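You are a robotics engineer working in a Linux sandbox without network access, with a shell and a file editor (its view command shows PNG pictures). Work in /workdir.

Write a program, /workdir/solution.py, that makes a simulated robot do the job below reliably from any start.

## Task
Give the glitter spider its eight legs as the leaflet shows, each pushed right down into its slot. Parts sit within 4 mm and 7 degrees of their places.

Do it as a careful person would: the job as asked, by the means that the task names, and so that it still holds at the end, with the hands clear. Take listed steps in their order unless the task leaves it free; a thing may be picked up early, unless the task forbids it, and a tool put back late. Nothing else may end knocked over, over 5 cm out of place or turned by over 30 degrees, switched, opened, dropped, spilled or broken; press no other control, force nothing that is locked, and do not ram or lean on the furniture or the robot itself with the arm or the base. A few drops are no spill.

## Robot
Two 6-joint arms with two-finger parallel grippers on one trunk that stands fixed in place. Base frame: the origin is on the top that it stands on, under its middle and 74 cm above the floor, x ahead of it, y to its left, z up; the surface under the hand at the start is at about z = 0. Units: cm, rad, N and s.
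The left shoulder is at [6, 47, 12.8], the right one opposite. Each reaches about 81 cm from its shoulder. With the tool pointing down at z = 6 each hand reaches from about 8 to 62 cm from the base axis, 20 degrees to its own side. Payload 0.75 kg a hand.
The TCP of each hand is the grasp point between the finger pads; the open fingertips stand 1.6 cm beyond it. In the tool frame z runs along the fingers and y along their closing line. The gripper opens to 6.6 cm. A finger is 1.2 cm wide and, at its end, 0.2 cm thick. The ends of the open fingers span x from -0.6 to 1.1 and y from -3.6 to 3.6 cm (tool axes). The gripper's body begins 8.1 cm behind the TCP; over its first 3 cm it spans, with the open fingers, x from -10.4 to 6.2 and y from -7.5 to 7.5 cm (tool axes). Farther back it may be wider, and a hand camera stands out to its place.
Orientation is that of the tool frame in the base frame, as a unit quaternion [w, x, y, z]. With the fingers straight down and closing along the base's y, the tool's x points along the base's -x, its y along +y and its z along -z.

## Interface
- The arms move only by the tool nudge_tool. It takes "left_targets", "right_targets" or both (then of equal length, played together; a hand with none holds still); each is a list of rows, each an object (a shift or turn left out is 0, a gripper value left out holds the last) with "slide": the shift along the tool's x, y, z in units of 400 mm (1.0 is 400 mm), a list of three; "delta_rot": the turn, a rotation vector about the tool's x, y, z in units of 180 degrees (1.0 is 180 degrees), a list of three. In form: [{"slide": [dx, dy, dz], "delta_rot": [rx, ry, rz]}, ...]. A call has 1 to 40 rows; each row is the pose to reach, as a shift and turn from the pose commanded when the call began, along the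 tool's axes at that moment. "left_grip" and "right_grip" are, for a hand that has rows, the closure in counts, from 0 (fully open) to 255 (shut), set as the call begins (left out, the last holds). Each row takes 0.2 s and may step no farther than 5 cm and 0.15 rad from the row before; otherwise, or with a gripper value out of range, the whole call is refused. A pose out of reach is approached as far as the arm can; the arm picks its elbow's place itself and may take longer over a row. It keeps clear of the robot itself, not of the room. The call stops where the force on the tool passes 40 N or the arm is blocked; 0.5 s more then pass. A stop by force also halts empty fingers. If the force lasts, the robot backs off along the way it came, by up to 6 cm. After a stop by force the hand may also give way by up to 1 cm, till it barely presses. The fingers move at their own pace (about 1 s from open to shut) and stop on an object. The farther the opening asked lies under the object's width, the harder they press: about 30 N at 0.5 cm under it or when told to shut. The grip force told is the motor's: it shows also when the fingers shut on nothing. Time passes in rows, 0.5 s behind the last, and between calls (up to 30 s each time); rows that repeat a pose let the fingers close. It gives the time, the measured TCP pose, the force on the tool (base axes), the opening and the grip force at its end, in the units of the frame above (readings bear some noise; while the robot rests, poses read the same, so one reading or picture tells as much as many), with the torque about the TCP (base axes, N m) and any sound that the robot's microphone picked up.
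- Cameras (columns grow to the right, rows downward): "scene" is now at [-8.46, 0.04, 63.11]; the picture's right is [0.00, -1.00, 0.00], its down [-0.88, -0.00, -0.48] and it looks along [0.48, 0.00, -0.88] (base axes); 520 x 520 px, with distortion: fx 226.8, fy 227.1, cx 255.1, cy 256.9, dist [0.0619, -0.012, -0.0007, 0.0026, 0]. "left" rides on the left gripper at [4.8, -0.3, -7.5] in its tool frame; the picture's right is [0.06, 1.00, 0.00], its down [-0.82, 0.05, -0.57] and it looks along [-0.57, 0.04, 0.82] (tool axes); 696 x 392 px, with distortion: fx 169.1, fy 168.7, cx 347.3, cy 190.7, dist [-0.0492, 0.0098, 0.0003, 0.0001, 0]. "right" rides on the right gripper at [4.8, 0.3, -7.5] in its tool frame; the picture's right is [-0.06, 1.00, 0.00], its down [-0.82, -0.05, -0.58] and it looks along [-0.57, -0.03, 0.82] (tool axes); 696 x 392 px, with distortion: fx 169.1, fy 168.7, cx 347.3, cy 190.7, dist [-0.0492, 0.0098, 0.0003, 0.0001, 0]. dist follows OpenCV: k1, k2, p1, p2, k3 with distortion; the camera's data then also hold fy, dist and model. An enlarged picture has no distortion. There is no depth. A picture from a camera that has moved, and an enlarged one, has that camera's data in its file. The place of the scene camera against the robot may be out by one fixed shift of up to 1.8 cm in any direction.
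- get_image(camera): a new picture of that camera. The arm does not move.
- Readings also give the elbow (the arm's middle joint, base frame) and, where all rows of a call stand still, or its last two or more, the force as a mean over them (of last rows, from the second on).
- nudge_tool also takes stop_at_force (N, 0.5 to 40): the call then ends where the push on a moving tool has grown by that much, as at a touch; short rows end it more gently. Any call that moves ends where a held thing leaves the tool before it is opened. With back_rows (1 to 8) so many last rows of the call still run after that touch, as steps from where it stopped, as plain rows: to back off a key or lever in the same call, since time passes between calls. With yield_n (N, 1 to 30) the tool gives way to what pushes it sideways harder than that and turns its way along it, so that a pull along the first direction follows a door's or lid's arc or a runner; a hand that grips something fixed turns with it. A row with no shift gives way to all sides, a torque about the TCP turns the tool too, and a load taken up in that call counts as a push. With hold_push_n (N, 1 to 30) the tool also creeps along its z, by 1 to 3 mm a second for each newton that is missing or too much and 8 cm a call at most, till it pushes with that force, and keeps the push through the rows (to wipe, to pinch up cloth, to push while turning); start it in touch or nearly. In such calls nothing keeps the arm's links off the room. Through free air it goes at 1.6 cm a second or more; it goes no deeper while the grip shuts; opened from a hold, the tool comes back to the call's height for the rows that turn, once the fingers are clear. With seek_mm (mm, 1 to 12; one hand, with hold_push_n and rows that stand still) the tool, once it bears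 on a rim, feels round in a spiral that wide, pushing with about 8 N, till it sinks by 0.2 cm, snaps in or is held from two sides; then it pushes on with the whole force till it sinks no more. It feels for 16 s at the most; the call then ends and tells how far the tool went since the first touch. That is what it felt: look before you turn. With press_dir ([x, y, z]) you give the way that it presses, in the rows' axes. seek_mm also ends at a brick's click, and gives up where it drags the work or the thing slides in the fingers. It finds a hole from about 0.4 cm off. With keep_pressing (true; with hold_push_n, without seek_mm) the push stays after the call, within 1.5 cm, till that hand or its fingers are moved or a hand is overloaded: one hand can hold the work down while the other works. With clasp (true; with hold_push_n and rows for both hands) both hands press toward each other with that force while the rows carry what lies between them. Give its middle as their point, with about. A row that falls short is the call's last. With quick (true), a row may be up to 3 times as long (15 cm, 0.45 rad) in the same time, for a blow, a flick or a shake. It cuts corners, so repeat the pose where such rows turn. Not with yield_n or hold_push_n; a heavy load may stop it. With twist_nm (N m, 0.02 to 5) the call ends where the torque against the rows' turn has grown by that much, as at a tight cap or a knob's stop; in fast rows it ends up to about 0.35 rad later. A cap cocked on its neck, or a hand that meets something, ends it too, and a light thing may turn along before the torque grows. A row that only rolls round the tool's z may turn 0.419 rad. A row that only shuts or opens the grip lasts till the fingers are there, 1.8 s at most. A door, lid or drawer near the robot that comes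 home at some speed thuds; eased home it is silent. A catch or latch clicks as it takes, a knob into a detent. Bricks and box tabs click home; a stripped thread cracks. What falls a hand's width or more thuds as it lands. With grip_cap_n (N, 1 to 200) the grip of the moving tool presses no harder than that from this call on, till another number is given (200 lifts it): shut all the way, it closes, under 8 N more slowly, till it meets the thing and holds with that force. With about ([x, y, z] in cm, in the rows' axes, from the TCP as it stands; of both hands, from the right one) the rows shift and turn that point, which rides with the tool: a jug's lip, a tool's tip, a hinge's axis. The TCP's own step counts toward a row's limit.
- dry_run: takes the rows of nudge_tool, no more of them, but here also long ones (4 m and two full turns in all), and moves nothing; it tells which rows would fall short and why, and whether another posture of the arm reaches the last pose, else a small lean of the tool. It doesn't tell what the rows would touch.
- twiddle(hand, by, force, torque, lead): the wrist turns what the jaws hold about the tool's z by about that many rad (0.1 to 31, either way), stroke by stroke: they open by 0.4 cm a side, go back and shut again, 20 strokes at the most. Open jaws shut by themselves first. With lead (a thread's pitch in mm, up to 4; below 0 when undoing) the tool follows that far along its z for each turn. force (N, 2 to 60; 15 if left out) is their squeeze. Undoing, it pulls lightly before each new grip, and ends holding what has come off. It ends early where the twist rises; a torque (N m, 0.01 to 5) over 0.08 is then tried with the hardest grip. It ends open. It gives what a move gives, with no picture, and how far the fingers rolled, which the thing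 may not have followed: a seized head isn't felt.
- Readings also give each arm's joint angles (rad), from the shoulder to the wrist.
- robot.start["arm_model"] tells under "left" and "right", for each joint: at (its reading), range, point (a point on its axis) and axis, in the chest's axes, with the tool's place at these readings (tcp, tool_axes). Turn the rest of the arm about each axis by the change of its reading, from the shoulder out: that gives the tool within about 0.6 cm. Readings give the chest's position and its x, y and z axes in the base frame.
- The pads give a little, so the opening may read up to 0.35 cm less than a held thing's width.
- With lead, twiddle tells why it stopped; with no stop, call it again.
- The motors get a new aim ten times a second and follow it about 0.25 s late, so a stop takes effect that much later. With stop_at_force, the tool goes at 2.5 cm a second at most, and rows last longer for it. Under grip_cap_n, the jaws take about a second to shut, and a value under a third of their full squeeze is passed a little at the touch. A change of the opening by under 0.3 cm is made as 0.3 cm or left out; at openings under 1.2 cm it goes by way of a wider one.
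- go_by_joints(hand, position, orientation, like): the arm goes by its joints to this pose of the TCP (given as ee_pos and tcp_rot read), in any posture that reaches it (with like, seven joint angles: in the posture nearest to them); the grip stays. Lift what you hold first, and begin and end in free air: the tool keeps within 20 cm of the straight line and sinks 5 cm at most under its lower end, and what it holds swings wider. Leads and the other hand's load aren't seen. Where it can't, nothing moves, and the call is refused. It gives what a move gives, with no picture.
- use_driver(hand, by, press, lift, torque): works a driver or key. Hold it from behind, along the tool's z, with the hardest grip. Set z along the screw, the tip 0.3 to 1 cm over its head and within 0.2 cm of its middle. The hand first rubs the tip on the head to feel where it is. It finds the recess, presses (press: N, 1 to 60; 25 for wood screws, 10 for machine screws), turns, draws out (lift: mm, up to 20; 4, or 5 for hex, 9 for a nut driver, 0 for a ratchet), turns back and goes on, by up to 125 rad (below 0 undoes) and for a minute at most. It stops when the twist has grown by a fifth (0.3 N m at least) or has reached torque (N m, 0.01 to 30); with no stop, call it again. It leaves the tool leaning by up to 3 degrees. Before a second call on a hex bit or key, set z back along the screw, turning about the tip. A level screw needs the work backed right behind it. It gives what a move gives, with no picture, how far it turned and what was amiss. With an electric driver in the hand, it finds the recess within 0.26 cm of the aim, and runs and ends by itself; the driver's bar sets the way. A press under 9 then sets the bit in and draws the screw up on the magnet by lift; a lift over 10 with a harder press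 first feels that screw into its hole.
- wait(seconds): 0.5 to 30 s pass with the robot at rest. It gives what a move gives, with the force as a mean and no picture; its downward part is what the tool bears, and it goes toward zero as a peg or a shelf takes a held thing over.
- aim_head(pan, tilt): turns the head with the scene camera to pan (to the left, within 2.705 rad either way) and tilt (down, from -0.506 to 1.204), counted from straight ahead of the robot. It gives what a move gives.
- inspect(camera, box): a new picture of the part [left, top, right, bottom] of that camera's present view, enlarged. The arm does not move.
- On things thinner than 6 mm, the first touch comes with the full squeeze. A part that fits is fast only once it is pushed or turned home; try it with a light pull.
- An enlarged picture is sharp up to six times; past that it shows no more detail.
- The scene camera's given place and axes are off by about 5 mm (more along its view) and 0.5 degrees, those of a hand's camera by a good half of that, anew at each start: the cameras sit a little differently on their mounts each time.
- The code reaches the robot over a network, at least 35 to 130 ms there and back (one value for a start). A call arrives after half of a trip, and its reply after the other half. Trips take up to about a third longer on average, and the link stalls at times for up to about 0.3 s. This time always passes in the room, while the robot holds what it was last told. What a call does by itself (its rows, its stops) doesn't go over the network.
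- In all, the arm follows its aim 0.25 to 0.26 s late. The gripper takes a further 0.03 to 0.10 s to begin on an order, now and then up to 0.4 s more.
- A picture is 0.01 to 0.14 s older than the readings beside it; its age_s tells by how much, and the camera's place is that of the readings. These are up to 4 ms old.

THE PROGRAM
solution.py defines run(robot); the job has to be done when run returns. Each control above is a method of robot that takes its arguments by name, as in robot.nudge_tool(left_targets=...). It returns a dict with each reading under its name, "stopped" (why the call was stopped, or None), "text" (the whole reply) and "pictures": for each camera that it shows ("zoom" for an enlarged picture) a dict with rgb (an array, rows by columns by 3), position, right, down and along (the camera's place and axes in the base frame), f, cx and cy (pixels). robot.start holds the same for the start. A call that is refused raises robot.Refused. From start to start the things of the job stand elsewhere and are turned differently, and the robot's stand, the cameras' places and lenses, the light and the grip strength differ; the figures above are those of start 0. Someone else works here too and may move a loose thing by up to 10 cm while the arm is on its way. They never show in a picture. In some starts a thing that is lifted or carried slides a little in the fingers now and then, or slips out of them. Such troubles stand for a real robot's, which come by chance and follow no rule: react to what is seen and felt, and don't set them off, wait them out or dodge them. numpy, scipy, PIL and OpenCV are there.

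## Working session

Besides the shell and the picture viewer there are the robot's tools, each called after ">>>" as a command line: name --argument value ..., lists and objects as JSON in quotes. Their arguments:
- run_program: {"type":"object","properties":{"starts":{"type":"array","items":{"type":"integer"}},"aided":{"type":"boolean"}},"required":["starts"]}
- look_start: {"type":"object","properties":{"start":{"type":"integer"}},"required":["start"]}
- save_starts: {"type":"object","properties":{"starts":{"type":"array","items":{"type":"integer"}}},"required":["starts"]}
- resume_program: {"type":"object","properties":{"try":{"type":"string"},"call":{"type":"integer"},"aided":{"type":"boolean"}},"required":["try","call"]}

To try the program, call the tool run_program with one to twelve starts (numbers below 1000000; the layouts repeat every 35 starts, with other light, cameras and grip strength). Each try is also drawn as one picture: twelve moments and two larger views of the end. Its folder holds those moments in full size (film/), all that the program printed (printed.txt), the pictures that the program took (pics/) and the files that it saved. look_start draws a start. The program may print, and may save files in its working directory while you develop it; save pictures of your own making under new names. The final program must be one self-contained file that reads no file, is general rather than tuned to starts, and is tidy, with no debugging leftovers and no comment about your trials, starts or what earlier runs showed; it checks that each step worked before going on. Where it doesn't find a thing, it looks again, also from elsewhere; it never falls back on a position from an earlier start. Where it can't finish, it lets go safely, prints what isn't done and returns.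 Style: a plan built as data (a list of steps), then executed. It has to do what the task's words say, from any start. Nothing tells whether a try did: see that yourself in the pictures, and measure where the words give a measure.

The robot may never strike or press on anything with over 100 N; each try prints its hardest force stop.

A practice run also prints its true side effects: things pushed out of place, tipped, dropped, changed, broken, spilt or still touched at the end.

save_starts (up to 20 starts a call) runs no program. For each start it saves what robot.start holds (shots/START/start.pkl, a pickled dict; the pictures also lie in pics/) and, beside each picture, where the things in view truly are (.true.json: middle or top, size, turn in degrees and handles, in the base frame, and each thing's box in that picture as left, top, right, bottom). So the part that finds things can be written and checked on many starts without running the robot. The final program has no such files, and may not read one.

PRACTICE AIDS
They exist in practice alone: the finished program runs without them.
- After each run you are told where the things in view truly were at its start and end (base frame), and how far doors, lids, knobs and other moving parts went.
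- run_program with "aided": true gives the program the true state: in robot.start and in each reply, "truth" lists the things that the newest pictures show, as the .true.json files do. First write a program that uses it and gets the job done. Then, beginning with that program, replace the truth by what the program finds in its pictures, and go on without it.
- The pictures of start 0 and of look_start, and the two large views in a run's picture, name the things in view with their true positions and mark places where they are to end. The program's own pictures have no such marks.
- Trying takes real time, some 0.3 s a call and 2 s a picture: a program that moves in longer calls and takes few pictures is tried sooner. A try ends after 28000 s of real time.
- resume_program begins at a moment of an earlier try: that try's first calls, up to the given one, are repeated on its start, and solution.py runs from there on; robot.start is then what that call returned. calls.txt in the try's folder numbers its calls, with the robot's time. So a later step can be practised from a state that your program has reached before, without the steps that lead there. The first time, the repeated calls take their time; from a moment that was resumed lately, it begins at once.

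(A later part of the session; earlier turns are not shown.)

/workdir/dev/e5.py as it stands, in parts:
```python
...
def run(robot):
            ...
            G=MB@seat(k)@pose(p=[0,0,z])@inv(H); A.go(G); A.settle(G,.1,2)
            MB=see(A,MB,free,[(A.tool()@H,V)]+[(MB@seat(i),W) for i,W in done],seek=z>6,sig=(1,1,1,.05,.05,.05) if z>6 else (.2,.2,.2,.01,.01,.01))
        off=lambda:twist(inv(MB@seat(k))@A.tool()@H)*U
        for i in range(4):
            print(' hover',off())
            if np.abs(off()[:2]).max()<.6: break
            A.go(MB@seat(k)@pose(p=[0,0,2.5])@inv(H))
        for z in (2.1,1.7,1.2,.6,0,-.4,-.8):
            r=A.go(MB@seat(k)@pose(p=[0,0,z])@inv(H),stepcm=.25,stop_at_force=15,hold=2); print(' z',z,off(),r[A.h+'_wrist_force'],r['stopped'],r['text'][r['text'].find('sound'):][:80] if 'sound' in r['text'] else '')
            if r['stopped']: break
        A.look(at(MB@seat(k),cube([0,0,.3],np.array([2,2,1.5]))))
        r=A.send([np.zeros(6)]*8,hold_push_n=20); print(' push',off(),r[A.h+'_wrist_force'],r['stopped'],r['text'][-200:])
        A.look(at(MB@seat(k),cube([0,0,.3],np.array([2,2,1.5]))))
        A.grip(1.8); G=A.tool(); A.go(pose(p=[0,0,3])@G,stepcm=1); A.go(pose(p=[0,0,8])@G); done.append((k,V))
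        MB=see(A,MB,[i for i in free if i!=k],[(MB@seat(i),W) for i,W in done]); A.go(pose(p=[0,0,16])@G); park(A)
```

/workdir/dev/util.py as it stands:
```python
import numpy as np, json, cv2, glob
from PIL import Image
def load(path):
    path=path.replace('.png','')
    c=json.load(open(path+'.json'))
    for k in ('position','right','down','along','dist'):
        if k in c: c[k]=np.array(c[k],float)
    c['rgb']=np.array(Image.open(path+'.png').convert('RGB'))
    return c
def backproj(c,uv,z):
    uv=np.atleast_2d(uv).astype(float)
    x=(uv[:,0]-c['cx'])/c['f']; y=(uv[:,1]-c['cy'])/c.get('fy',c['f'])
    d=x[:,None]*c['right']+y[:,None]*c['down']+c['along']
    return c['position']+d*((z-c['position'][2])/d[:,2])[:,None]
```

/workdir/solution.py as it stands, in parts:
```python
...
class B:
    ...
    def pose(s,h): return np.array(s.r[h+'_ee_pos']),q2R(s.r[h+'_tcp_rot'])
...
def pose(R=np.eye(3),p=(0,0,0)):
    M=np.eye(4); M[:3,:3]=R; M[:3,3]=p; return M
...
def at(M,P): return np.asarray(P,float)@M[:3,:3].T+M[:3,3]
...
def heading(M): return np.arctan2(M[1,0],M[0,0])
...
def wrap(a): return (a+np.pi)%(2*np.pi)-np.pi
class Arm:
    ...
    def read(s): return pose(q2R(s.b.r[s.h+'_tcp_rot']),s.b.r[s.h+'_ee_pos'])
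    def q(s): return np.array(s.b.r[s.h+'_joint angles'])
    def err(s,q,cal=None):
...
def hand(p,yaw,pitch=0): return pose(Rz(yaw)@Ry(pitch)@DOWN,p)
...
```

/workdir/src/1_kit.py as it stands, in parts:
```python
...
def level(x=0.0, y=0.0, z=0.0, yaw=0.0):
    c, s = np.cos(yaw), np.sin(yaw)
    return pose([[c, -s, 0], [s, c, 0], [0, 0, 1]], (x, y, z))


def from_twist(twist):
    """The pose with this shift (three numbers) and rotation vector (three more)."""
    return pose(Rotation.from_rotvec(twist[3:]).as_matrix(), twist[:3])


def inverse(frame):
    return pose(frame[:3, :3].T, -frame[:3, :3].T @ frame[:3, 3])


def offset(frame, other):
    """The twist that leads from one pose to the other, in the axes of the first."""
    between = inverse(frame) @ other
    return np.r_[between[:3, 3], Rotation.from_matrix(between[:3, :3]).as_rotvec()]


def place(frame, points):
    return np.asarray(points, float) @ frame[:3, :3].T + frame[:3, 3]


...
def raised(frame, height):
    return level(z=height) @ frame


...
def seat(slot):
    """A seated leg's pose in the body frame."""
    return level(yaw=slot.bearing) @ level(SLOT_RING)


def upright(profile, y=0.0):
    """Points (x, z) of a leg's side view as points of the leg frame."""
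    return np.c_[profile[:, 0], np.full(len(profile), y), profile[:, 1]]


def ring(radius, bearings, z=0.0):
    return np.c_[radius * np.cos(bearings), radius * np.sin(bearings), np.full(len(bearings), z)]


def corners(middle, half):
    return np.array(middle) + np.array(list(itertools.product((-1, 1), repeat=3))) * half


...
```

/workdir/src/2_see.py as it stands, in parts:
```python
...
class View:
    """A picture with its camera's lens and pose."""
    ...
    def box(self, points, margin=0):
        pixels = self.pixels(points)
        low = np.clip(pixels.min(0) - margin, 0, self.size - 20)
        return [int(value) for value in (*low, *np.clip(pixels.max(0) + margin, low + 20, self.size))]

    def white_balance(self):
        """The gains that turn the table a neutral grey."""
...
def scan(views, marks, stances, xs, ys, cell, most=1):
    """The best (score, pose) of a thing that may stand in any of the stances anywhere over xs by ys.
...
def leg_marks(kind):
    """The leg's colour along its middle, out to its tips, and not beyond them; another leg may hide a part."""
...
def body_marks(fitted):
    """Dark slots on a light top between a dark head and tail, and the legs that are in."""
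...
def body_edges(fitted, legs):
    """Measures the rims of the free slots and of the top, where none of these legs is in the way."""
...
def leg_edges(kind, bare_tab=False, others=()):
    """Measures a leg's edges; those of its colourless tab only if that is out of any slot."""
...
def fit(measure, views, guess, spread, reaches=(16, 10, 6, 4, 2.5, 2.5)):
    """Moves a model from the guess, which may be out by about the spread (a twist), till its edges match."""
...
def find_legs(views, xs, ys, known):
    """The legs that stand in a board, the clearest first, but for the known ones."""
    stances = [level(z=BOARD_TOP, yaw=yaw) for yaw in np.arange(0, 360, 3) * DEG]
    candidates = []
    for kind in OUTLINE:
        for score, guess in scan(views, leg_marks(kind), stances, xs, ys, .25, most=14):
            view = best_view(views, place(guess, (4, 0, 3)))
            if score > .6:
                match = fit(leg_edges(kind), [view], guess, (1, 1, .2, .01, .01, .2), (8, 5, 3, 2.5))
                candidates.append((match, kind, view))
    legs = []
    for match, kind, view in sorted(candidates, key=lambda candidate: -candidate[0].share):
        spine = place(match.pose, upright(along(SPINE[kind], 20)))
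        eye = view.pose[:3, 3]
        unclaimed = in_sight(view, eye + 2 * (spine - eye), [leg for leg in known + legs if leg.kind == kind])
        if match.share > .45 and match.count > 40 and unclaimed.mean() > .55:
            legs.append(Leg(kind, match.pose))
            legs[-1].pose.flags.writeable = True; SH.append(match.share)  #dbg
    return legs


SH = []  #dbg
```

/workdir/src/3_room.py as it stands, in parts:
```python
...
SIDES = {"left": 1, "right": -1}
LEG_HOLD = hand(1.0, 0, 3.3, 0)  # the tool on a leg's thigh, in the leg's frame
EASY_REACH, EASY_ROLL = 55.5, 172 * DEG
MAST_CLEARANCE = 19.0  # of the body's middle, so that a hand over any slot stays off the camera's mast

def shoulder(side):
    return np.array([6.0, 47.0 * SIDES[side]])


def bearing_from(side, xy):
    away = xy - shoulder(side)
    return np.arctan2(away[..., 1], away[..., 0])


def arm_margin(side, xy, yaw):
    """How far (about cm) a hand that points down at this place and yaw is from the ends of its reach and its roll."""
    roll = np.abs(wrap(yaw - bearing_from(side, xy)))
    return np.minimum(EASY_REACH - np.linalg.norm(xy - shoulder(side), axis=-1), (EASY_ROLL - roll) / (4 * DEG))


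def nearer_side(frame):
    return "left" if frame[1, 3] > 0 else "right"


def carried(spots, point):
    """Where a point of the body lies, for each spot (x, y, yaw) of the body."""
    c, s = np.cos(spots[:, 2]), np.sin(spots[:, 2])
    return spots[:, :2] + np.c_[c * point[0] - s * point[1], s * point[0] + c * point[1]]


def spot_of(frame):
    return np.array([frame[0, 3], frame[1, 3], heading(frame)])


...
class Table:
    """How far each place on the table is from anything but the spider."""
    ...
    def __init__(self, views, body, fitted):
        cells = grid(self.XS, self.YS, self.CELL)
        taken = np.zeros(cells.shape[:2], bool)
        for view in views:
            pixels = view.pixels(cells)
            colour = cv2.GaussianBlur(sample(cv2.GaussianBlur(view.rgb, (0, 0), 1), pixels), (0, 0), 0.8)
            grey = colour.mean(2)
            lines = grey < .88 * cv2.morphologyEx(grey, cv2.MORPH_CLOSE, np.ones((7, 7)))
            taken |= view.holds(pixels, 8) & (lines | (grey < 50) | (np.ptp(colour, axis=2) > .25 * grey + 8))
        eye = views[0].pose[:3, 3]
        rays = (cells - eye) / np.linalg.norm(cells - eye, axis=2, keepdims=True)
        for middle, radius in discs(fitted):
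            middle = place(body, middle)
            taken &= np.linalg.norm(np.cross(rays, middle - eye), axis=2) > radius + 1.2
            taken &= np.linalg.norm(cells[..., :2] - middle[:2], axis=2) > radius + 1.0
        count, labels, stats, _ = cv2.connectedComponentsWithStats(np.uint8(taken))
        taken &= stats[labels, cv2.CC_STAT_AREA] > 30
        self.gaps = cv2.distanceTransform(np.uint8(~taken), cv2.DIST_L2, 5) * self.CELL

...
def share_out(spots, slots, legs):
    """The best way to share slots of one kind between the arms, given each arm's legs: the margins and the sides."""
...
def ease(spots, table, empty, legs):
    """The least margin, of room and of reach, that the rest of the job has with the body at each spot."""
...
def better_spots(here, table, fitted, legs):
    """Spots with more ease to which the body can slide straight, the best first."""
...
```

```bash
cd /workdir; python3 - <<'E'
s=open('src/3_room.py').read()
s=s.replace('''        count, labels, stats, _ = cv2.connectedComponentsWithStats(np.uint8(taken))
        taken &= stats[labels, cv2.CC_STAT_AREA] > 30
''','''        _, labels, stats, _ = cv2.connectedComponentsWithStats(np.uint8(taken))
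        taken &= stats[labels, cv2.CC_STAT_AREA] > 30
        taken |= np.linalg.norm(cells, axis=2) < MAST_FOOT
''').replace('''MAST_CLEARANCE = 19.0''','''MAST_FOOT = 6.0
MAST_CLEARANCE = 19.0''')
open('src/3_room.py','w').write(s)
s=open('src/2_see.py').read()
s=s.replace('''            legs[-1].pose.flags.writeable = True; SH.append(match.share)  #dbg
''','').replace('''SH = []  #dbg
''','''def find_body(views, xs, ys, fitted, heights=(BODY_TOP,), yaws=np.arange(0, 360, 5) * DEG, cell=.25):
    stances = [level(z=z, yaw=yaw) for z in heights for yaw in yaws]
    return scan(views, body_marks(fitted), stances, xs, ys, cell)[0]


def around(frame, doubt):
    """The ranges of x and of y within the doubt of a pose."""
    return [(middle - doubt, middle + doubt) for middle in frame[:2, 3]]


def seated_legs(body, slots):
    return [Leg(slot.kind, body @ seat(slot)) for slot in slots]


''')
open('src/2_see.py','w').write(s)
E
cat > src/4_arm.py <<'E'
# -------------------------------------------------------------------------------------- the robot

class Setback(Exception):
    """A step did not go as planned: the hands draw back, and it is tried again from a new look."""


class Link:
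    """The robot, with its latest readings."""

    def __init__(self, robot):
        self.robot, self.state = robot, robot.start

    def call(self, control, **arguments):
        try:
            reply = getattr(self.robot, control)(**arguments)
        except self.robot.Refused as refusal:
            raise Setback(f"{control} was refused: {refusal}") from None
        if "left_ee_pos" in reply:
            self.state = reply
        dbg_call(control, arguments, reply)  #dbg
        return reply


class SceneCamera:
    def __init__(self, link):
        self.link, self.shift, self.whole, self.gain = link, np.zeros(3), None, 1.0

    def aim(self, pan, tilt):
        self.link.call("aim_head", pan=pan, tilt=tilt)
        self.whole = View(self.link.call("get_image", camera="scene")["pictures"]["scene"])
        self.gain = self.whole.white_balance()

    def look(self, points):
        reply = self.link.call("inspect", camera="scene", box=self.whole.box(points - self.shift))
        view = View(reply["pictures"]["zoom"], self.gain)
        view.pose[:3, 3] += self.shift
        return view


class Arm:
    """An arm whose true pose is its read one, corrected for its joints' zeros and its hand's mount."""

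    JOINTS = [0, 1, 3, 4, 5, 6]
    STRETCH, WRIST, SHOULDER_HEIGHT = 60.0, 20.0, 12.8

    def __init__(self, link, side):
        self.link, self.side, self.sign = link, side, SIDES[side]
        self.model = link.robot.start["arm_model"][side]
        self.camera = View(link.robot.start["pictures"][side])
        self.gain = self.camera.white_balance()
        self.mount = inverse(self.reading()) @ self.camera.pose
        self.errors = np.zeros(12)
        self.load = None  # a Leg, posed in the tool's frame

    def sense(self, name):
        return np.array(self.link.state[f"{self.side}_{name}"])

    def reading(self):
        w, x, y, z = self.sense("tcp_rot")
        return pose(Rotation.from_quat([x, y, z, w]).as_matrix(), self.sense("ee_pos"))

    def forward(self, angles):
        frame = level(z=self.SHOULDER_HEIGHT)
        for j in self.JOINTS:
            axis, point = np.array(self.model["axis"][j]), np.array(self.model["point"][j])
            turn = Rotation.from_rotvec(axis / np.linalg.norm(axis) * (angles[j] - self.model["at"][j])).as_matrix()
            frame = frame @ pose(turn, point - turn @ point)
        u, _, v = np.linalg.svd(np.array(self.model["tool_axes"]).T)
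        return frame @ pose(u @ v, self.model["tcp"])

    def roll_at(self, frame, near=0.0):
        """About the last joint's angle at a pose, within half a turn of near."""
        roll = self.sign * (heading(frame) + np.pi - bearing_from(self.side, frame[:2, 3]))
        return near + wrap(roll - near)

    def solve(self, target, roll):
        angles = np.array([-self.sign * bearing_from(self.side, target[:2, 3]), .2, 0, 1.2, 0, 1.7, roll])
        scale = np.array([1, 1, 1, 20, 20, 20])
        for _ in range(12):
            frame = self.forward(angles)
            miss = offset(frame, target) * scale
            if np.abs(miss).max() < 1e-3:
                break
            slopes = np.stack([offset(frame, self.forward(angles + np.eye(7)[j] * 1e-5)) * scale / 1e-5
                               for j in self.JOINTS], 1)
            change = np.linalg.solve(slopes.T @ slopes + .01 * np.eye(6), slopes.T @ miss)
            angles[self.JOINTS] += change * min(1, .5 / np.abs(change).max())
        return angles

    def correction(self, angles, errors):
        """The true pose of the fingers in the frame of the read one."""
        zeros = np.insert(errors[:6], 2, 0)
        return inverse(self.forward(angles)) @ self.forward(angles + zeros)

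    def tool(self):
        return self.reading() @ self.correction(self.sense("joint angles"), self.errors)

    def held(self):
        return [Leg(self.load.kind, self.tool() @ self.load.pose)] if self.load else []

    def learn(self, sightings, body):
        """Finds the errors from sightings (reading, joint angles, the body seen from the camera); returns the body."""
        noise = np.array([.06, .06, .06, .004, .004, .003])
        likely = np.array([.012, .012, .012, .04, .04, .05, .2, .2, .2, .004, .004, .004, 1.5, 1.5, .012])

        def moved(guess):
            return body @ level(guess[12], guess[13], 0, guess[14])

        def misses(guess):
            seen = [reading @ self.correction(angles, guess) @ from_twist(guess[6:12]) @ self.mount @ sight
                    for reading, angles, sight in sightings]
            return np.concatenate([offset(moved(guess), frame) / noise for frame in seen] + [guess / likely])

        solution = least_squares(misses, np.r_[self.errors, 0, 0, 0])
        self.errors = solution.x[:12]
        return moved(solution.x), float(np.sqrt(np.mean(solution.fun ** 2)))

    def look(self, points):
        correction = self.tool() @ from_twist(self.errors[6:])
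        self.camera.pose = correction @ self.mount
        reply = self.link.call("inspect", camera=self.side, box=self.camera.box(points, 3))
        view = View(reply["pictures"]["zoom"], self.gain)
        view.pose = self.tool() @ from_twist(self.errors[6:]) @ self.mount @ self.zoom_turn(view)
        return view

    def zoom_turn(self, view):
        return pose((inverse(self.reading() @ self.mount) @ view.pose)[:3, :3])

    def within_reach(self, target):
        """The target, drawn toward the shoulder as far as the arm needs."""
        away = target[:2, 3] - shoulder(self.side)
        distance = np.linalg.norm(away)
        most = np.sqrt(self.STRETCH ** 2 - (target[2, 3] + self.WRIST - self.SHOULDER_HEIGHT) ** 2) - .7
        return level(*(away / distance * min(0, most - distance))) @ target

    def path(self, target, pace):
        """Rows to a true pose: straight, with the last joint kept inside its range."""
        start, roll = self.reading(), self.sense("joint angles")[6]
        end_roll, limit = self.roll_at(target), self.model["range"][6][1] - .5 * DEG
        if abs(self.roll_at(target, roll) - roll) < 25 * DEG and abs(self.roll_at(target, roll)) < limit + 12 * DEG:
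            end_roll = self.roll_at(target, roll)
        angles = self.solve(target, end_roll) - np.insert(self.errors[:6], 2, 0)
        end = target @ inverse(self.correction(angles, self.errors))
        excess = angles[6] - np.clip(angles[6], -limit, limit)
        end = end @ level(yaw=-self.sign * excess)

        def split(frame, near):
            tilt = offset(hand(*frame[:3, 3], heading(frame) + np.pi), frame)[3:]
            return np.r_[frame[:3, 3], self.roll_at(frame, near), tilt]

        first, last = split(start, roll), split(end, angles[6])
        swing = wrap(bearing_from(self.side, last[:2]) - bearing_from(self.side, first[:2]))
        turn = abs(self.sign * (last[3] - first[3]) + swing) + np.linalg.norm(last[4:] - first[4:])
        count = int(np.ceil(max(np.linalg.norm(last[:3] - first[:3]) / pace, turn / .11, 1)))
        return [offset(start, hand(*at[:3], bearing_from(self.side, at[:2]) + self.sign * at[3])
                       @ from_twist(np.r_[0, 0, 0, at[4:]])) for at in np.linspace(first, last, count + 1)[1:]]

    def send(self, rows, **options):
        options[f"{self.side}_targets"] = [{"slide": [float(value) for value in row[:3] / 40],
                                            "delta_rot": [float(value) for value in row[3:] / np.pi]} for row in rows]
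        stopped = self.link.call("nudge_tool", **options)["stopped"]
        if stopped:
            raise Setback(f"the {self.side} arm was stopped: {stopped}")

    def move(self, target, pace=3.0, **options):
        rows = self.path(target, pace)
        while len(rows) > 39:
            self.send(rows[:min(40, len(rows) // 2)], **options)
            rows = self.path(target, pace)
        self.send(rows + rows[-1:], **options)

    def shift(self, way, turn=(0, 0, 0), pace=0.25):
        """Moves the command by this much along the base's axes, wherever the tool has got to."""
        to_tool = self.tool()[:3, :3].T
        count = int(np.ceil(max(np.linalg.norm(way) / pace, np.linalg.norm(turn) / .1, 1)))
        rows = list(np.linspace(0, np.r_[to_tool @ way, to_tool @ turn], count + 1)[1:])
        self.send(rows + rows[-1:])

    def settle(self, target, tolerance):
        for _ in range(4):
            if np.abs(offset(self.tool(), target)[:3]).max() < tolerance:
                break
            self.move(target)

    def grip(self, width):
        """Sets the opening; returns what it has become."""
        self.send([np.zeros(6)], **{f"{self.side}_grip": int(round(255 * (1 - width / 6.6)))})
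        return float(self.sense("width"))


E
cat > src/5_job.py <<'E'
# ---------------------------------------------------------------------------------------- the job

TRAVEL_HEIGHT = 20.5  # of the tool: a held leg's foot then passes over the legs on the boards
PARKS = [(24, 36, 27), (13, 31, 30)]
TOP_RIM = ring(BODY_RADIUS, np.arange(12) * 30 * DEG)


class Job:
    def __init__(self, robot):
        self.link = Link(robot)
        self.scene = SceneCamera(self.link)
        self.arms = {side: Arm(self.link, side) for side in SIDES}
        self.fitted, self.calibrated = [], []
        self.body, self.legs, self.table = None, [], None

    # Looking

    def park(self, arm, which=0):
        """Straight up and then aside, out of the scene camera's way."""
        x, y, z = PARKS[which]
        target = hand(x, y * arm.sign, z, bearing_from(arm.side, np.array([x, y * arm.sign])))
        here = arm.tool()
        if here[2, 3] < TRAVEL_HEIGHT - 1.5:
            arm.move(arm.within_reach(raised(here, TRAVEL_HEIGHT - here[2, 3])))
        if np.linalg.norm(here[:3, 3] - target[:3, 3]) > 2.5:
            arm.move(target, pace=4)

    def clear_hands(self, which=0):
        for arm in self.arms.values():
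            self.park(arm, which)

    def body_from_scene(self, guess):
        view = self.scene.look(place(guess, corners((0, 0, 1), (12, 12, 3))))
        yaws = heading(guess) + np.arange(-6, 6.1, 1.5) * DEG
        score, guess = find_body([view], *around(guess, 1.5), self.fitted, yaws=yaws, cell=.15)
        depth = .05 if self.scene.shift.any() else 2
        match = fit(body_edges(self.fitted, lambda frame: seated_legs(frame, self.fitted)), [view], guess,
                    (1, 1, depth, .002, .002, .03), (8, 5, 3, 2.5))
        dbg("scene body", score, match.count, match.share)  #dbg
        if score < .55 or match.count < 25:
            return None
        if not self.scene.shift.any():
            self.scene.shift[2] = BODY_TOP - match.pose[2, 3]
        return level(*match.pose[:2, 3], BODY_TOP, heading(match.pose))

    def survey(self, wanted=None):
        """Finds the body, the legs on the boards and the free table; looks from elsewhere if something is missed."""
        for which, (pan, tilt) in enumerate([(0, 1.0), (0.15, 0.85)]):
            self.clear_hands(which)
            if which or self.scene.whole is None:
                self.scene.aim(pan, tilt)
            views = [self.scene.look(corners((27, y, 5), (24, 22, 5))) for y in (-33, 0, 33)]
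            before = self.scene.shift.copy()
            score, guess = find_body(views, (4, 52), (-30, 30), self.fitted)
            body = self.body_from_scene(guess) if score > .5 else None
            if body is None:
                continue
            for view in views:
                view.pose[:3, 3] += self.scene.shift - before
            self.body, self.table = body, Table(views, body, self.fitted)
            self.legs = [leg for leg in find_legs(views, (4, 56), (-50, 50), seated_legs(body, self.fitted))
                         if np.linalg.norm(leg.pose[:2, 3] - body[:2, 3]) > 6]
            dbg_survey(self)  #dbg
            if wanted is None or any(leg.kind == wanted for leg in self.legs):
                return
        raise Setback("the body is not to be seen" if body is None else f"no {wanted} leg is to be seen")

    def sight_body(self, arm, doubt, tilt=0.02):
        """Finds the body anew with a hand's camera, within the doubt of where it was."""
        view = arm.look(place(self.body, TOP_RIM * (1.05 + doubt / BODY_RADIUS)))
        guess = self.body
        if doubt >= 1:
            heights = guess[2, 3] + np.linspace(-10, 10, 1 + 2 * int(tilt * 20)) * tilt * (tilt > .05)
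            yaws = heading(guess) + np.arange(-5, 5.1) * doubt * DEG
            guess = find_body([view], *around(guess, doubt), self.fitted, heights, yaws, .15)[1]
        held, loose = arm.held(), max(doubt, .2)
        match = fit(body_edges(self.fitted, lambda frame: seated_legs(frame, self.fitted) + held), [view], guess,
                    (loose, loose, max(loose / 3, 15 * tilt), tilt, tilt, .05 * loose))
        dbg("sight body", doubt, match.count, match.share, offset(self.body, match.pose) * U)  #dbg
        if match.count < 40 or match.share < .4:
            raise Setback(f"the {arm.side} hand does not see the body where it was")
        self.body = match.pose
        return view

    def sight_leg(self, arm, leg, doubt):
        """Finds a standing leg anew with a hand's camera."""
        view = arm.look(place(leg.pose, np.r_[corners((0, 0, 0), 1.2 + doubt), corners(
            upright(SPINE[leg.kind])[2], .8 + doubt / 2)]))
        guess = leg.pose
        if doubt >= 1:
            stances = [level(z=guess[2, 3], yaw=heading(guess) + turn) for turn in np.arange(-12, 12.1, 1.5) * DEG]
            guess = scan([view], leg_marks(leg.kind), stances, *around(guess, doubt), .12)[0][1]
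        match = fit(leg_edges(leg.kind), [view], guess, (1, .5, .4, .025, .02, .05), (24, 16, 10, 6, 4, 2.5))
        dbg("sight leg", doubt, match.count, match.share, offset(leg.pose, match.pose) * U)  #dbg
        if match.count < 30 or match.share < .45:
            raise Setback(f"the {arm.side} hand does not see the {leg.kind} leg where it was")
        return Leg(leg.kind, match.pose)

    def sight_load(self, arm):
        """Measures how the leg lies in the fingers."""
        leg = arm.held()[0]
        views = [arm.look(place(leg.pose, corners((0, 0, -.5), (1.6, 1.2, 1.8)))),
                 arm.look(place(leg.pose, np.r_[upright(OUTLINE[leg.kind], -1), upright(OUTLINE[leg.kind], 1)]))]
        match = fit(leg_edges(leg.kind, bare_tab=True), views, leg.pose, (.5, .3, .5, .05, .07, .05),
                    (24, 16, 10, 6, 4, 2.5, 2.5))
        dbg("sight load", match.count, match.share, offset(leg.pose, match.pose) * U, offset(inverse(LEG_HOLD), inverse(arm.tool()) @ match.pose) * U)  #dbg
        if match.count < 50 or match.share < .4:
            raise Setback(f"the {arm.side} hand does not see the leg in its fingers")
        arm.load = Leg(leg.kind, inverse(arm.tool()) @ match.pose)

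    # Getting ready

    def calibrate(self, arm, rolls=(0, 80, 150, -70)):
        """Learns an arm's errors by looking at the slots with the hand turned several ways."""
        before, sightings = self.body, []
        middle = before[:2, 3]
        for roll in rolls:
            yaw = bearing_from(arm.side, middle) + roll * DEG * arm.sign
            arm.move(arm.within_reach(hand(*(middle + 2 * np.array([np.cos(yaw), np.sin(yaw)])), 17, yaw)))
            if not sightings:
                self.sight_body(arm, 4, tilt=.15)
            view = self.sight_body(arm, 1.5 if sightings else .3, tilt=.1)
            camera = arm.tool() @ from_twist(arm.errors[6:]) @ arm.mount
            sightings.append((arm.reading(), arm.sense("joint angles"), inverse(camera) @ self.body))
            self.body, misfit = arm.learn(sightings, before)
        dbg("calibrated", arm.side, misfit, arm.errors[:6] / DEG, arm.errors[6:9], offset(before, self.body) * U)  #dbg
        self.park(arm)
        after = self.body_from_scene(before)
        if after is None or np.abs(offset(before, after)[:2]).max() > .3 or misfit > 2.5:
            raise Setback("the body did not lie still while the arm looked at it")
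        self.scene.shift[:2] += (self.body[:2, 3] - before[:2, 3]) / (1 + len(self.calibrated))

    def get_to_know(self, side):
        self.make_room()
        self.calibrate(self.arms[side])
        self.calibrated.append(side)

    def holds_on_body(self, spots):
        """Ways (side, hold in the body frame, width) for a free hand to slide the body between these spots."""
        holds = [(seat(slot) @ LEG_HOLD, LEG_THICKNESS) for slot in self.fitted]
        if not holds:
            holds = [(hand(HEAD[0], 0, -.3, yaw), 2 * HEAD_RADIUS) for yaw in (0, np.pi)]
        ways = []
        for (hold, width), arm in itertools.product(holds, self.arms.values()):
            xy, yaw = carried(spots, hold[:2, 3]), spots[:, 2] + heading(hold) + np.pi
            roll = np.abs(np.unwrap(wrap(yaw - bearing_from(arm.side, xy)))).max()
            margin = arm_margin(arm.side, xy, yaw).min()
            if not arm.load and margin > -3 and roll < EASY_ROLL:
                ways.append((min(margin, 6) - roll + (arm.side in self.calibrated), arm, hold, width))
        return max(ways, key=lambda way: way[0])[1:] if ways else None

    def make_room(self, wanted=None):
        """Looks, and slides the body till both arms reach its slots and the legs have room."""
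        for _ in range(3):
            self.survey(wanted)
            here = spot_of(self.body)
            legs = self.legs + [leg for arm in self.arms.values() for leg in arm.held()]
            now = ease(here[None], self.table, [slot for slot in SLOTS if slot not in self.fitted], legs)[0]
            dbg("ease", now)  #dbg
            if now > (0.3 if self.calibrated else 1.2):
                return
            for spot in itertools.islice(better_spots(here, self.table, self.fitted, legs), 200):
                way = self.holds_on_body(np.linspace(here, spot, 8))
                if way:
                    self.slide_body(*way, level(spot[0], spot[1], BODY_TOP, spot[2]))
                    break
            else:
                return
        self.survey(wanted)

    def slide_body(self, arm, hold, width, target):
        dbg("slide", arm.side, width, spot_of(self.body) * [1, 1, 57.3], spot_of(target) * [1, 1, 57.3])  #dbg
        if not arm.errors.any():
            before, shift = self.body, self.scene.shift.copy()
            self.calibrate(arm, rolls=(0, 70, -70))
            target = level(*(self.scene.shift - shift)) @ target
        arm.grip(min(6.6, width + 2.2) if width > 1 else 1.9)
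        arm.move(arm.within_reach(raised(self.body @ hold, TRAVEL_HEIGHT - BODY_TOP - hold[2, 3])))
        arm.move(arm.within_reach(raised(self.body @ hold, 9)))
        self.sight_body(arm, 2)
        self.body = level(*self.body[:2, 3], self.body[2, 3], heading(self.body))
        arm.move(raised(self.body @ hold, 5))
        arm.settle(raised(self.body @ hold, 5), .2)
        arm.move(self.body @ hold, pace=.6, stop_at_force=15)
        arm.settle(self.body @ hold, .2)
        held = arm.grip(0)
        dbg("held", held)  #dbg
        if abs(held - width + .1) > .4:
            raise Setback("the fingers missed the body")
        end = raised(target, self.body[2, 3] - BODY_TOP) @ hold
        arm.move(raised(end, .2 if width > 1 else 0), pace=.8)
        arm.move(end)
        self.let_go(arm, min(6.6, width + 2.2) if width > 1 else 1.8)

    # Handling a leg

    def let_go(self, arm, width):
        arm.load = None
        arm.grip(width)
        here = arm.tool()
        for height in (1, 2.5, 6):
            arm.move(raised(here, height), pace=height / 3)

    def pick(self, arm, leg):
        arm.grip(2.8)
        arm.move(raised(leg.pose @ LEG_HOLD, TRAVEL_HEIGHT - leg.pose[2, 3] - LEG_HOLD[2, 3]))
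        for height, doubt in ((8.5, 2.5), (4, .5), (1, .3)):
            arm.move(raised(leg.pose @ LEG_HOLD, height), pace=1.5, stop_at_force=20)
            leg = self.sight_leg(arm, leg, doubt)
        arm.move(leg.pose @ LEG_HOLD, pace=.5)
        arm.settle(leg.pose @ LEG_HOLD, .15)
        dbg("at leg", offset(leg.pose @ LEG_HOLD, arm.tool()) * U)  #dbg
        width = arm.grip(0)
        if abs(width - LEG_THICKNESS + .1) > .25:
            raise Setback(f"the fingers closed to {width:.2f} cm, not on the leg")
        here = arm.tool()
        arm.load = Leg(leg.kind, inverse(here) @ leg.pose)
        for height in (1, 2, 3):
            arm.move(raised(here, height), pace=.35)
        arm.move(raised(here, TRAVEL_HEIGHT - here[2, 3]))
        self.sight_load(arm)

    def tool_over(self, arm, slot, height):
        return self.body @ seat(slot) @ level(z=height) @ inverse(arm.load.pose)

    def miss(self, arm, slot):
        """The twist from the slot's seat to the held leg, with the shift taken at the tip of its tab."""
        tip = level(z=-TAB_DEPTH)
        return offset(self.body @ seat(slot) @ tip, arm.held()[0].pose @ tip)

    def steer(self, arm, slot, down):
        """Takes back the sideways miss and the lean while going down by this much."""
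        here, target = arm.tool(), self.tool_over(arm, slot, self.miss(arm, slot)[2] - down)
        arm.shift(target[:3, 3] - here[:3, 3], here[:3, :3] @ offset(here, target)[3:])

    def line_up(self, arm, slot):
        """Brings the tab to just over its slot."""
        for height, doubt in ((14, 3), (7, 1)):
            arm.move(arm.within_reach(self.tool_over(arm, slot, height)))
            self.sight_body(arm, doubt)
        self.sight_load(arm)
        arm.move(self.tool_over(arm, slot, 4.5), pace=1)
        self.steer(arm, slot, .8)
        self.sight_body(arm, .2, tilt=.01)
        for _ in range(8):
            miss = self.miss(arm, slot)
            dbg("  hover", miss * U)  #dbg
            if miss[2] < TAB_DEPTH + .65 and np.abs(miss[:2]).max() < .1:
                break
            self.steer(arm, slot, np.clip(miss[2] - TAB_DEPTH - .5, 0, .5))

    def push_home(self, arm, slot):
        """Goes down till the leg bears, then takes the push off again; tells whether the leg got to the bottom."""
        rest = arm.sense("wrist_force")[2]
        for _ in range(14):
            if self.miss(arm, slot)[2] > TAB_DEPTH - .4:
                self.steer(arm, slot, .4)
            else:
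                arm.shift([0, 0, -.5])
            height, push = self.miss(arm, slot)[2], arm.sense("wrist_force")[2] - rest
            dbg("  down", self.miss(arm, slot) * U, arm.sense("wrist_force"))  #dbg
            if push > (10 if height > TAB_DEPTH - .5 else 18 if height < .35 else 26):
                break
        for _ in range(6):
            push = arm.sense("wrist_force")[2] - rest
            if push < 3:
                break
            arm.shift([0, 0, min(push / 18, 1)])
            dbg("  up", self.miss(arm, slot) * U, arm.sense("wrist_force"))  #dbg
        return height < .6

    def sight_seat(self, view, slot):
        """Measures a leg in its slot: the Fit, and whether it sits right down and straight."""
        home = self.body @ seat(slot)
        others = seated_legs(self.body, [other for other in self.fitted if other != slot])
        match = fit(leg_edges(slot.kind, others=others), [view], home, (.05, .05, .5, .04, .04, .05))
        miss = offset(home, match.pose)
        dbg("seat", slot.name, match.count, match.share, miss * U)  #dbg
        return match, match.share > .4 and abs(miss[2]) < .3 and np.linalg.norm(miss[3:]) < 6 * DEG

    def add_leg(self, slot):
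        self.make_room(slot.kind)
        here = spot_of(self.body)[None]
        empty = [other for other in SLOTS if other.kind == slot.kind and other not in self.fitted]
        arm = next((arm for arm in self.arms.values() if arm.load), None)
        if arm is None:
            side = share_out(here, empty, self.legs)[1][0][empty.index(slot)]
            legs = [leg for leg in self.legs if leg.kind == slot.kind]
            leg = next((leg for leg in legs if nearer_side(leg.pose) == side), legs[0])
            arm = self.arms[nearer_side(leg.pose)]
            self.pick(arm, leg)
        for _ in range(3):
            self.line_up(arm, slot)
            if self.push_home(arm, slot):
                break
            arm.move(raised(arm.tool(), 3), pace=.5)
        else:
            raise Setback("the tab does not go into its slot")
        self.let_go(arm, 1.8)
        self.fitted.append(slot)
        self.sight_body(arm, 1)
        leg = seated_legs(self.body, [slot])[0]
        view = arm.look(place(leg.pose, np.r_[upright(OUTLINE[leg.kind], -1), upright(OUTLINE[leg.kind], 1)]))
        self.sight_seat(view, slot)

    def check(self):
        self.survey()
        view = self.scene.look(place(self.body, corners((0, 0, 2), (13, 13, 4))))
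        for slot in self.fitted:
            self.sight_seat(view, slot)

    def draw_back(self):
        for arm in self.arms.values():
            if arm.load and arm.sense("width") < .4:
                arm.load = None
            if not arm.load and arm.tool()[2, 3] < 12 and arm.sense("gripper_force") > 5:
                self.let_go(arm, min(6.6, arm.sense("width") + 1.1))


PLAN = [("get_to_know", "left"), ("get_to_know", "right")] + [("add_leg", slot) for slot in SLOTS] + [("check",)]


def run(robot):
    job = Job(robot)
    for index, (step, *arguments) in enumerate(PLAN):
        dbg("==", step, *arguments)  #dbg
        for attempt in range(3):
            try:
                if attempt:
                    job.draw_back()
                getattr(job, step)(*arguments)
                break
            except Setback as setback:
                print(f"{step}: {setback}")
        else:
            print("Not done:", PLAN[index:])
            return
E
cat > src/dbg.py <<'E'
import json as _json, time as _time
U = np.array([10, 10, 10, 57.3, 57.3, 57.3])
np.set_printoptions(precision=1, suppress=True, linewidth=200)
_D = {"n": 0, "log": None, "truth": None, "t": _time.time(), "clock": 0}
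def dbg(*a):
    print(f"[{_D['n']}]", *[round(float(x), 2) if isinstance(x, (float, np.floating)) else x for x in a], flush=True)
def dbg_call(control, arguments, reply):
    _D["n"] += 1
    if _D["log"] is None: _D["log"] = open("log.jsonl", "w")
    if reply.get("truth") and arguments.get("camera") == "scene":
        _D["truth"] = _D["truth"] or {}
        _D["last"] = reply["truth"]
    r = {k: v for k, v in reply.items() if k not in ("pictures", "text", "truth")}
    t = reply.get("text", "")
    extra = [l for l in t.split("\n") if l and ":" in l and l.split(":")[0] not in reply or l and ":" not in l]
    if extra and control == "nudge_tool": dbg("TEXT", " | ".join(extra)[:300])
    _D["log"].write(_json.dumps({"n": _D["n"], "name": control, "args": {a: (b[-1] if "targets" in a else b) for a, b in arguments.items()}, "r": r, "truth": reply.get("truth")}, default=lambda o: np.asarray(o).tolist()) + "\n"); _D["log"].flush()
def dbg_survey(job):
    s = ""
    for t in _D.get("last") or []:
        if "body" in t["name"]:
            a = (t["yaw"] - 90) * DEG
            s = f"true {np.array(t['centre'][:2]) + 2.15 * np.array([np.cos(a), np.sin(a)])} {wrap(a) / DEG:.0f}"
    dbg("survey", spot_of(job.body) * [1, 1, 57.3], s, "shift", job.scene.shift, " ".join(f"{l.kind[0]}({l.pose[0,3]:.0f},{l.pose[1,3]:.0f},{heading(l.pose)/DEG:.0f})" for l in job.legs), f"t={_time.time()-_D['t']:.0f}")


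E
cat > src/build.py <<'E'
import glob,sys
fs=sorted(glob.glob('/workdir/src/[0-9]_*.py')); final='final' in sys.argv
if not final: fs.insert(1,'/workdir/src/dbg.py')
s=''.join(open(f).read() for f in fs)
if final: s=''.join(l for l in s.splitlines(True) if not l.rstrip().endswith('#dbg'))
for f in sys.argv[1:]:
    if f.endswith('.py'): s+='\n'+open(f).read()
open('/workdir/solution.py','w').write(s); compile(s,'solution.py','exec'); print(len(s.splitlines()),'lines')
E
python3 src/build.py; python3 - <<'E'
import sys; sys.path.insert(0,'/workdir/dev')
from lib import *
import pickle
class R: pass
r=R(); r.start=pickle.load(open('/workdir/shots/0/start.pkl','rb'))
for side in SIDES:
    a=Arm(Link(r),side); q=a.sense('joint angles'); print(offset(a.forward(q),a.reading()),q[6],a.roll_at(a.reading()), offset(a.forward(q),a.forward(q+np.eye(7)[6]*.1)))
    t=time.time(); rows=a.path(hand(20,20*a.sign,10,2.0*a.sign),3); print(len(rows),offset(a.reading()@from_twist(rows[-1]),hand(20,20*a.sign,10,2.0*a.sign)),time.time()-t)
z=load('/workdir/runs/005_start0/pics/004_zoom'); c=load('/workdir/runs/005_start0/pics/003_right'); print(offset(View(c).pose,View(z).pose))
E
```

```text
1116 lines
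[ 0.02  0.01 -0.02  0.   -0.    0.  ] 0.874 0.8742257608241708 [ 0.   0.  -0.  -0.  -0.  -0.1]
19 [ 0.   -0.   -0.    0.    0.    0.05] 0.0072782039642333984
[0.03 0.01 0.03 0.   0.   0.  ] 1.049 1.0506599148742204 [-0.  -0.   0.   0.   0.   0.1]
19 [ 0.    0.   -0.    0.   -0.   -0.05] 0.00750422477722168
[-0.   -0.01  0.01  0.    0.    0.  ]
```

```bash
cd /workdir; python3 - <<'E'
s=open('src/4_arm.py').read()
s=s.replace("level(yaw=-self.sign * excess)","level(yaw=self.sign * excess)")
s=s.replace('''        correction = self.tool() @ from_twist(self.errors[6:])
        self.camera.pose = correction @ self.mount
''','''        self.camera.pose = self.tool() @ from_twist(self.errors[6:]) @ self.mount
''').replace('''        view.pose = self.tool() @ from_twist(self.errors[6:]) @ self.mount @ self.zoom_turn(view)
        return view

    def zoom_turn(self, view):
        return pose((inverse(self.reading() @ self.mount) @ view.pose)[:3, :3])
''','''        view.pose = self.camera.pose
        return view
''')
open('src/4_arm.py','w').write(s)
s=open('src/5_job.py').read()
s=s.replace('''            camera = arm.tool() @ from_twist(arm.errors[6:]) @ arm.mount
            sightings.append((arm.reading(), arm.sense("joint angles"), inverse(camera) @ self.body))
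''','''            sightings.append((arm.reading(), arm.sense("joint angles"), inverse(view.pose) @ self.body))
''')
open('src/5_job.py','w').write(s)
E
python3 src/build.py
```

```text
1111 lines
```

>>> run_program --starts '[36]' --aided true

```text
start 36: the program ran to its end; ended at 107 s after 66 calls; force stops 0; side effects: none; picture: runs/012_start36/film.png
truly, at the start (base frame, cm): spider body middle [38.9, 3.3, 3.4], turned -159.0 degrees; long spider leg middle [24.9, -21.7, 7.0], turned -111.0 degrees; short spider leg middle [31.0, -22.6, 5.9], turned -111.0 degrees; long spider leg middle [36.2, -25.9, 7.0], turned -111.0 degrees; short spider leg middle [42.2, -26.9, 5.9], turned -111.0 degrees; short spider leg middle [23.4, 29.9, 5.9], turned 95.0 degrees; short spider leg middle [29.4, 30.4, 5.9], turned 95.0 degrees; long spider leg middle [35.3, 32.1, 7.0], turned 95.0 degrees; long spider leg middle [41.2, 32.6, 7.0], turned 95.0 degrees; spider fittings board middle [33.3, -24.8, 2.1], turned -111.0 degrees; spider parts board middle [32.2, 31.7, 2.1], turned -85.0 degrees; spider leaflet middle [60.1, 4.9, 13.3], turned -88.0 degrees
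truly, at the end (base frame, cm): spider body middle [23.4, 0.7, 3.4], turned -150.0 degrees; long spider leg middle [24.9, -21.7, 7.0], turned -111.0 degrees; short spider leg middle [31.0, -22.6, 5.9], turned -111.0 degrees; long spider leg middle [36.2, -25.9, 7.0], turned -111.0 degrees; short spider leg middle [42.2, -26.9, 5.9], turned -111.0 degrees; short spider leg middle [23.4, 29.9, 5.9], turned 95.0 degrees; short spider leg middle [29.4, 30.4, 5.9], turned 95.0 degrees; long spider leg middle [35.3, 32.1, 7.0], turned 95.0 degrees; long spider leg middle [41.2, 32.6, 7.0], turned 95.0 degrees; spider parts board middle [32.2, 31.7, 2.1], turned -85.0 degrees; spider fittings board middle [33.3, -24.8, 2.1], turned -111.0 degrees; spider leaflet middle [60.1, 4.9, 13.3], turned -88.0 degrees
brated left 0.56 [-0.3 -0.  -0.   2.8 -0.1  3.1] [-0.3 -0.2 -0. ] [ 3.4  2.6  0.   0.   0.  -0.2]
[18] scene body 1.0 297 0.88
[22] sight body 2 307 0.91 [ 0.3 -0.6  0.5  0.3  0.1  0.1]
[25] held 4.51
[37] scene body 0.99 305 0.91
[37] survey [ 21.8   2.  119.8] true [22.3  2.6] 120 shift [-0.4  0.2 -1.8] l(38,-22,-111) l(26,-17,-111) l(35,27,95) s(23,25,94) l(41,27,95) s(29,26,95) s(32,-20,-110) s(43,-24,-111) t=66
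[37] ease 2.91
[39] sight body 4 303 0.9 [ 1.4 -1.4 -0.7 -0.4 -0.1 -0.1]
[40] sight body 0.3 324 0.96 [ 0.1 -0.1  0.3  0.5 -0.2 -0. ]
[42] sight body 1.5 320 0.95 [ 0.8  5.5  0.1  0.4  0.4 -0. ]
[44] sight body 1.5 336 1.0 [-0.5  0.  -0.1 -0.2  0.1 -0. ]
[46] sight body 1.5 297 0.88 [ 0.4 -0.   0.3 -0.  -0.6 -0. ]
[46] calibrated left 0.57 [-0.2 -0.1 -0.   2.7 -0.4  3.1] [-0.3 -0.3 -0. ] [-0.6 -0.7  0.   0.   0.  -0.2]
[49] scene body 0.99 306 0.91
[49] == get_to_know right
[53] scene body 0.99 305 0.91
[53] survey [ 21.9   2.  119.8] true [22.3  2.6] 120 shift [-0.3  0.2 -1.8] l(26,-17,-111) l(38,-22,-111) l(35,26,95) s(23,25,95) l(41,27,95) s(29,26,95) s(32,-20,-110) s(44,-24,-111) t=109
[53] ease 2.99
[55] sight body 4 312 0.93 [ 6.4 -9.3 -1.   1.2 -2.1 -2.8]
[56] sight body 0.3 306 0.91 [ 0.   0.1  0.4  0.3  0.2 -0. ]
[58] sight body 1.5 322 0.96 [-7.4  2.4 -0.4 -0.2 -0.2 -0.1]
[60] sight body 1.5 314 0.93 [-0.5  2.  -0.2 -0.6  0.   0.2]
[62] sight body 1.5 313 0.93 [ 0.1 -0.4 -0.4 -0.1 -0.3 -0.1]
[62] calibrated right 0.73 [ 0.5  0.1 -0.3 -2.2  0.6 -2.2] [ 0.6  0.3 -0. ] [-3.2 -7.1  0.   0.   0.  -0.4]
get_to_know: nudge_tool was refused: row 18 steps farther than a row can; nothing moved
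get_to_know: nudge_tool was refused: row 18 steps farther than a row can; nothing moved
get_to_know: nudge_tool was refused: row 18 steps farther than a row can; nothing moved
Not done: [('get_to_know', 'right'), ('add_leg', Slot(name='rear left', bearing=2.443460952792061, kind='long')), ('add_leg', Slot(name='rear right', bearing=-2.443460952792061, kind='long')), ('add_leg', Slot(name='third left', bearing=1.8675022996339325, kind='short')), ('add_leg', Slot(name='third right', bearing=-1.8675022996339325, kind='short')), ('add_leg', Slot(name='second left', bearing=1.2740903539558606, kind='short')), ('add_leg', Slot(name='second right', bearing=-1.2740903539558606, kind='short')), ('add_leg', Slot(name='front left', bearing=0.6981317007977318, kind='long')), ('add_leg', Slot(name='front right', bearing=-0.6981317007977318, kind='long')), ('check',)]
```

```bash
cd /workdir; python3 - <<'E'
s=open('src/4_arm.py').read()
a=s.index("        first, last = split(start, roll)"); b=s.index("    def send(")
s=s[:a]+'''        first, last = split(start, roll), split(end, angles[6])
        for count in itertools.count(max(1, int(np.ceil(np.linalg.norm(last[:3] - first[:3]) / pace)))):
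            poses = [hand(*at[:3], bearing_from(self.side, at[:2]) + self.sign * at[3])
                     @ from_twist(np.r_[0, 0, 0, at[4:]]) for at in np.linspace(first, last, count + 1)]
            if count > abs(last[3] - first[3]) and all(np.linalg.norm(offset(a, b)[3:]) < .13
                                                       for a, b in zip(poses, poses[1:])):
                return [offset(start, frame) for frame in poses[1:]]

'''+s[b:]
open('src/4_arm.py','w').write(s)
s=open('src/dbg.py').read()
s=s.replace('''for x in a], flush=True)''','''for x in a], flush=True, file=_F)''').replace("def dbg(*a):",'_F = open("dbg.txt", "w")\ndef dbg(*a):')
open('src/dbg.py','w').write(s)
s=open('src/5_job.py').read()
s=s.replace('''                print(f"{step}: {setback}")
''','''                print(f"{step}: {setback}")
                dbg("SETBACK", setback)  #dbg
''').replace('print("Not done:", PLAN[index:])','print("Not done:", len(PLAN[index:]))')
open('src/5_job.py','w').write(s)
E
python3 src/build.py
```

```text
1114 lines
```

>>> run_program --starts '[36]' --aided true

```text
start 36: the program crashed; ended at 383 s after 281 calls; force stops 0; side effects: none; picture: runs/013_start36/film.png
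truly, at the start (base frame, cm): spider body middle [38.9, 3.3, 3.4], turned -159.0 degrees; long spider leg middle [24.9, -21.7, 7.0], turned -111.0 degrees; short spider leg middle [31.0, -22.6, 5.9], turned -111.0 degrees; long spider leg middle [36.2, -25.9, 7.0], turned -111.0 degrees; short spider leg middle [42.2, -26.9, 5.9], turned -111.0 degrees; short spider leg middle [23.4, 29.9, 5.9], turned 95.0 degrees; short spider leg middle [29.4, 30.4, 5.9], turned 95.0 degrees; long spider leg middle [35.3, 32.1, 7.0], turned 95.0 degrees; long spider leg middle [41.2, 32.6, 7.0], turned 95.0 degrees; spider fittings board middle [33.3, -24.8, 2.1], turned -111.0 degrees; spider parts board middle [32.2, 31.7, 2.1], turned -85.0 degrees; spider leaflet middle [60.1, 4.9, 13.3], turned -88.0 degrees
truly, at the end (base frame, cm): spider body middle [23.5, 0.8, 3.4], turned -145.0 degrees; long spider leg middle [24.4, -21.8, 7.0], turned -112.0 degrees; short spider leg middle [30.5, -22.9, 5.9], turned -112.0 degrees; long spider leg middle [30.2, 0.2, 5.8], turned -17.0 degrees; short spider leg middle [17.7, -3.0, 4.7], turned -130.0 degrees; short spider leg middle [23.0, 30.1, 5.9], turned 95.0 degrees; short spider leg middle [29.0, 30.6, 5.9], turned 94.0 degrees; long spider leg middle [21.5, -5.8, 5.8], turned -95.0 degrees; long spider leg middle [40.8, 32.8, 7.0], turned 94.0 degrees; spider parts board middle [31.8, 31.9, 2.1], turned -86.0 degrees; spider fittings board middle [32.7, -25.1, 2.1], turned -112.0 degrees
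get_to_know: the left arm was stopped: stopped in row 9 (left hand): the force on the tool changed by as much as was asked; the commanded pose now lies on the row's line, as far along as the tool got
add_leg: the right hand does not see the body where it was
Traceback (most recent call last):
  File "solution.py", line 1107, in run
    getattr(job, step)(*arguments)
    ~~~~~~~~~~~~~~~~~~^^^^^^^^^^^^
  File "solution.py", line 1063, in add_leg
    side = share_out(here, empty, self.legs)[1][0][empty.index(slot)]
                                                   ~~~~~~~~~~~^^^^^^
ValueError: Slot(name='third left', bearing=1.8675022996339325, kind='short') is not in list
```

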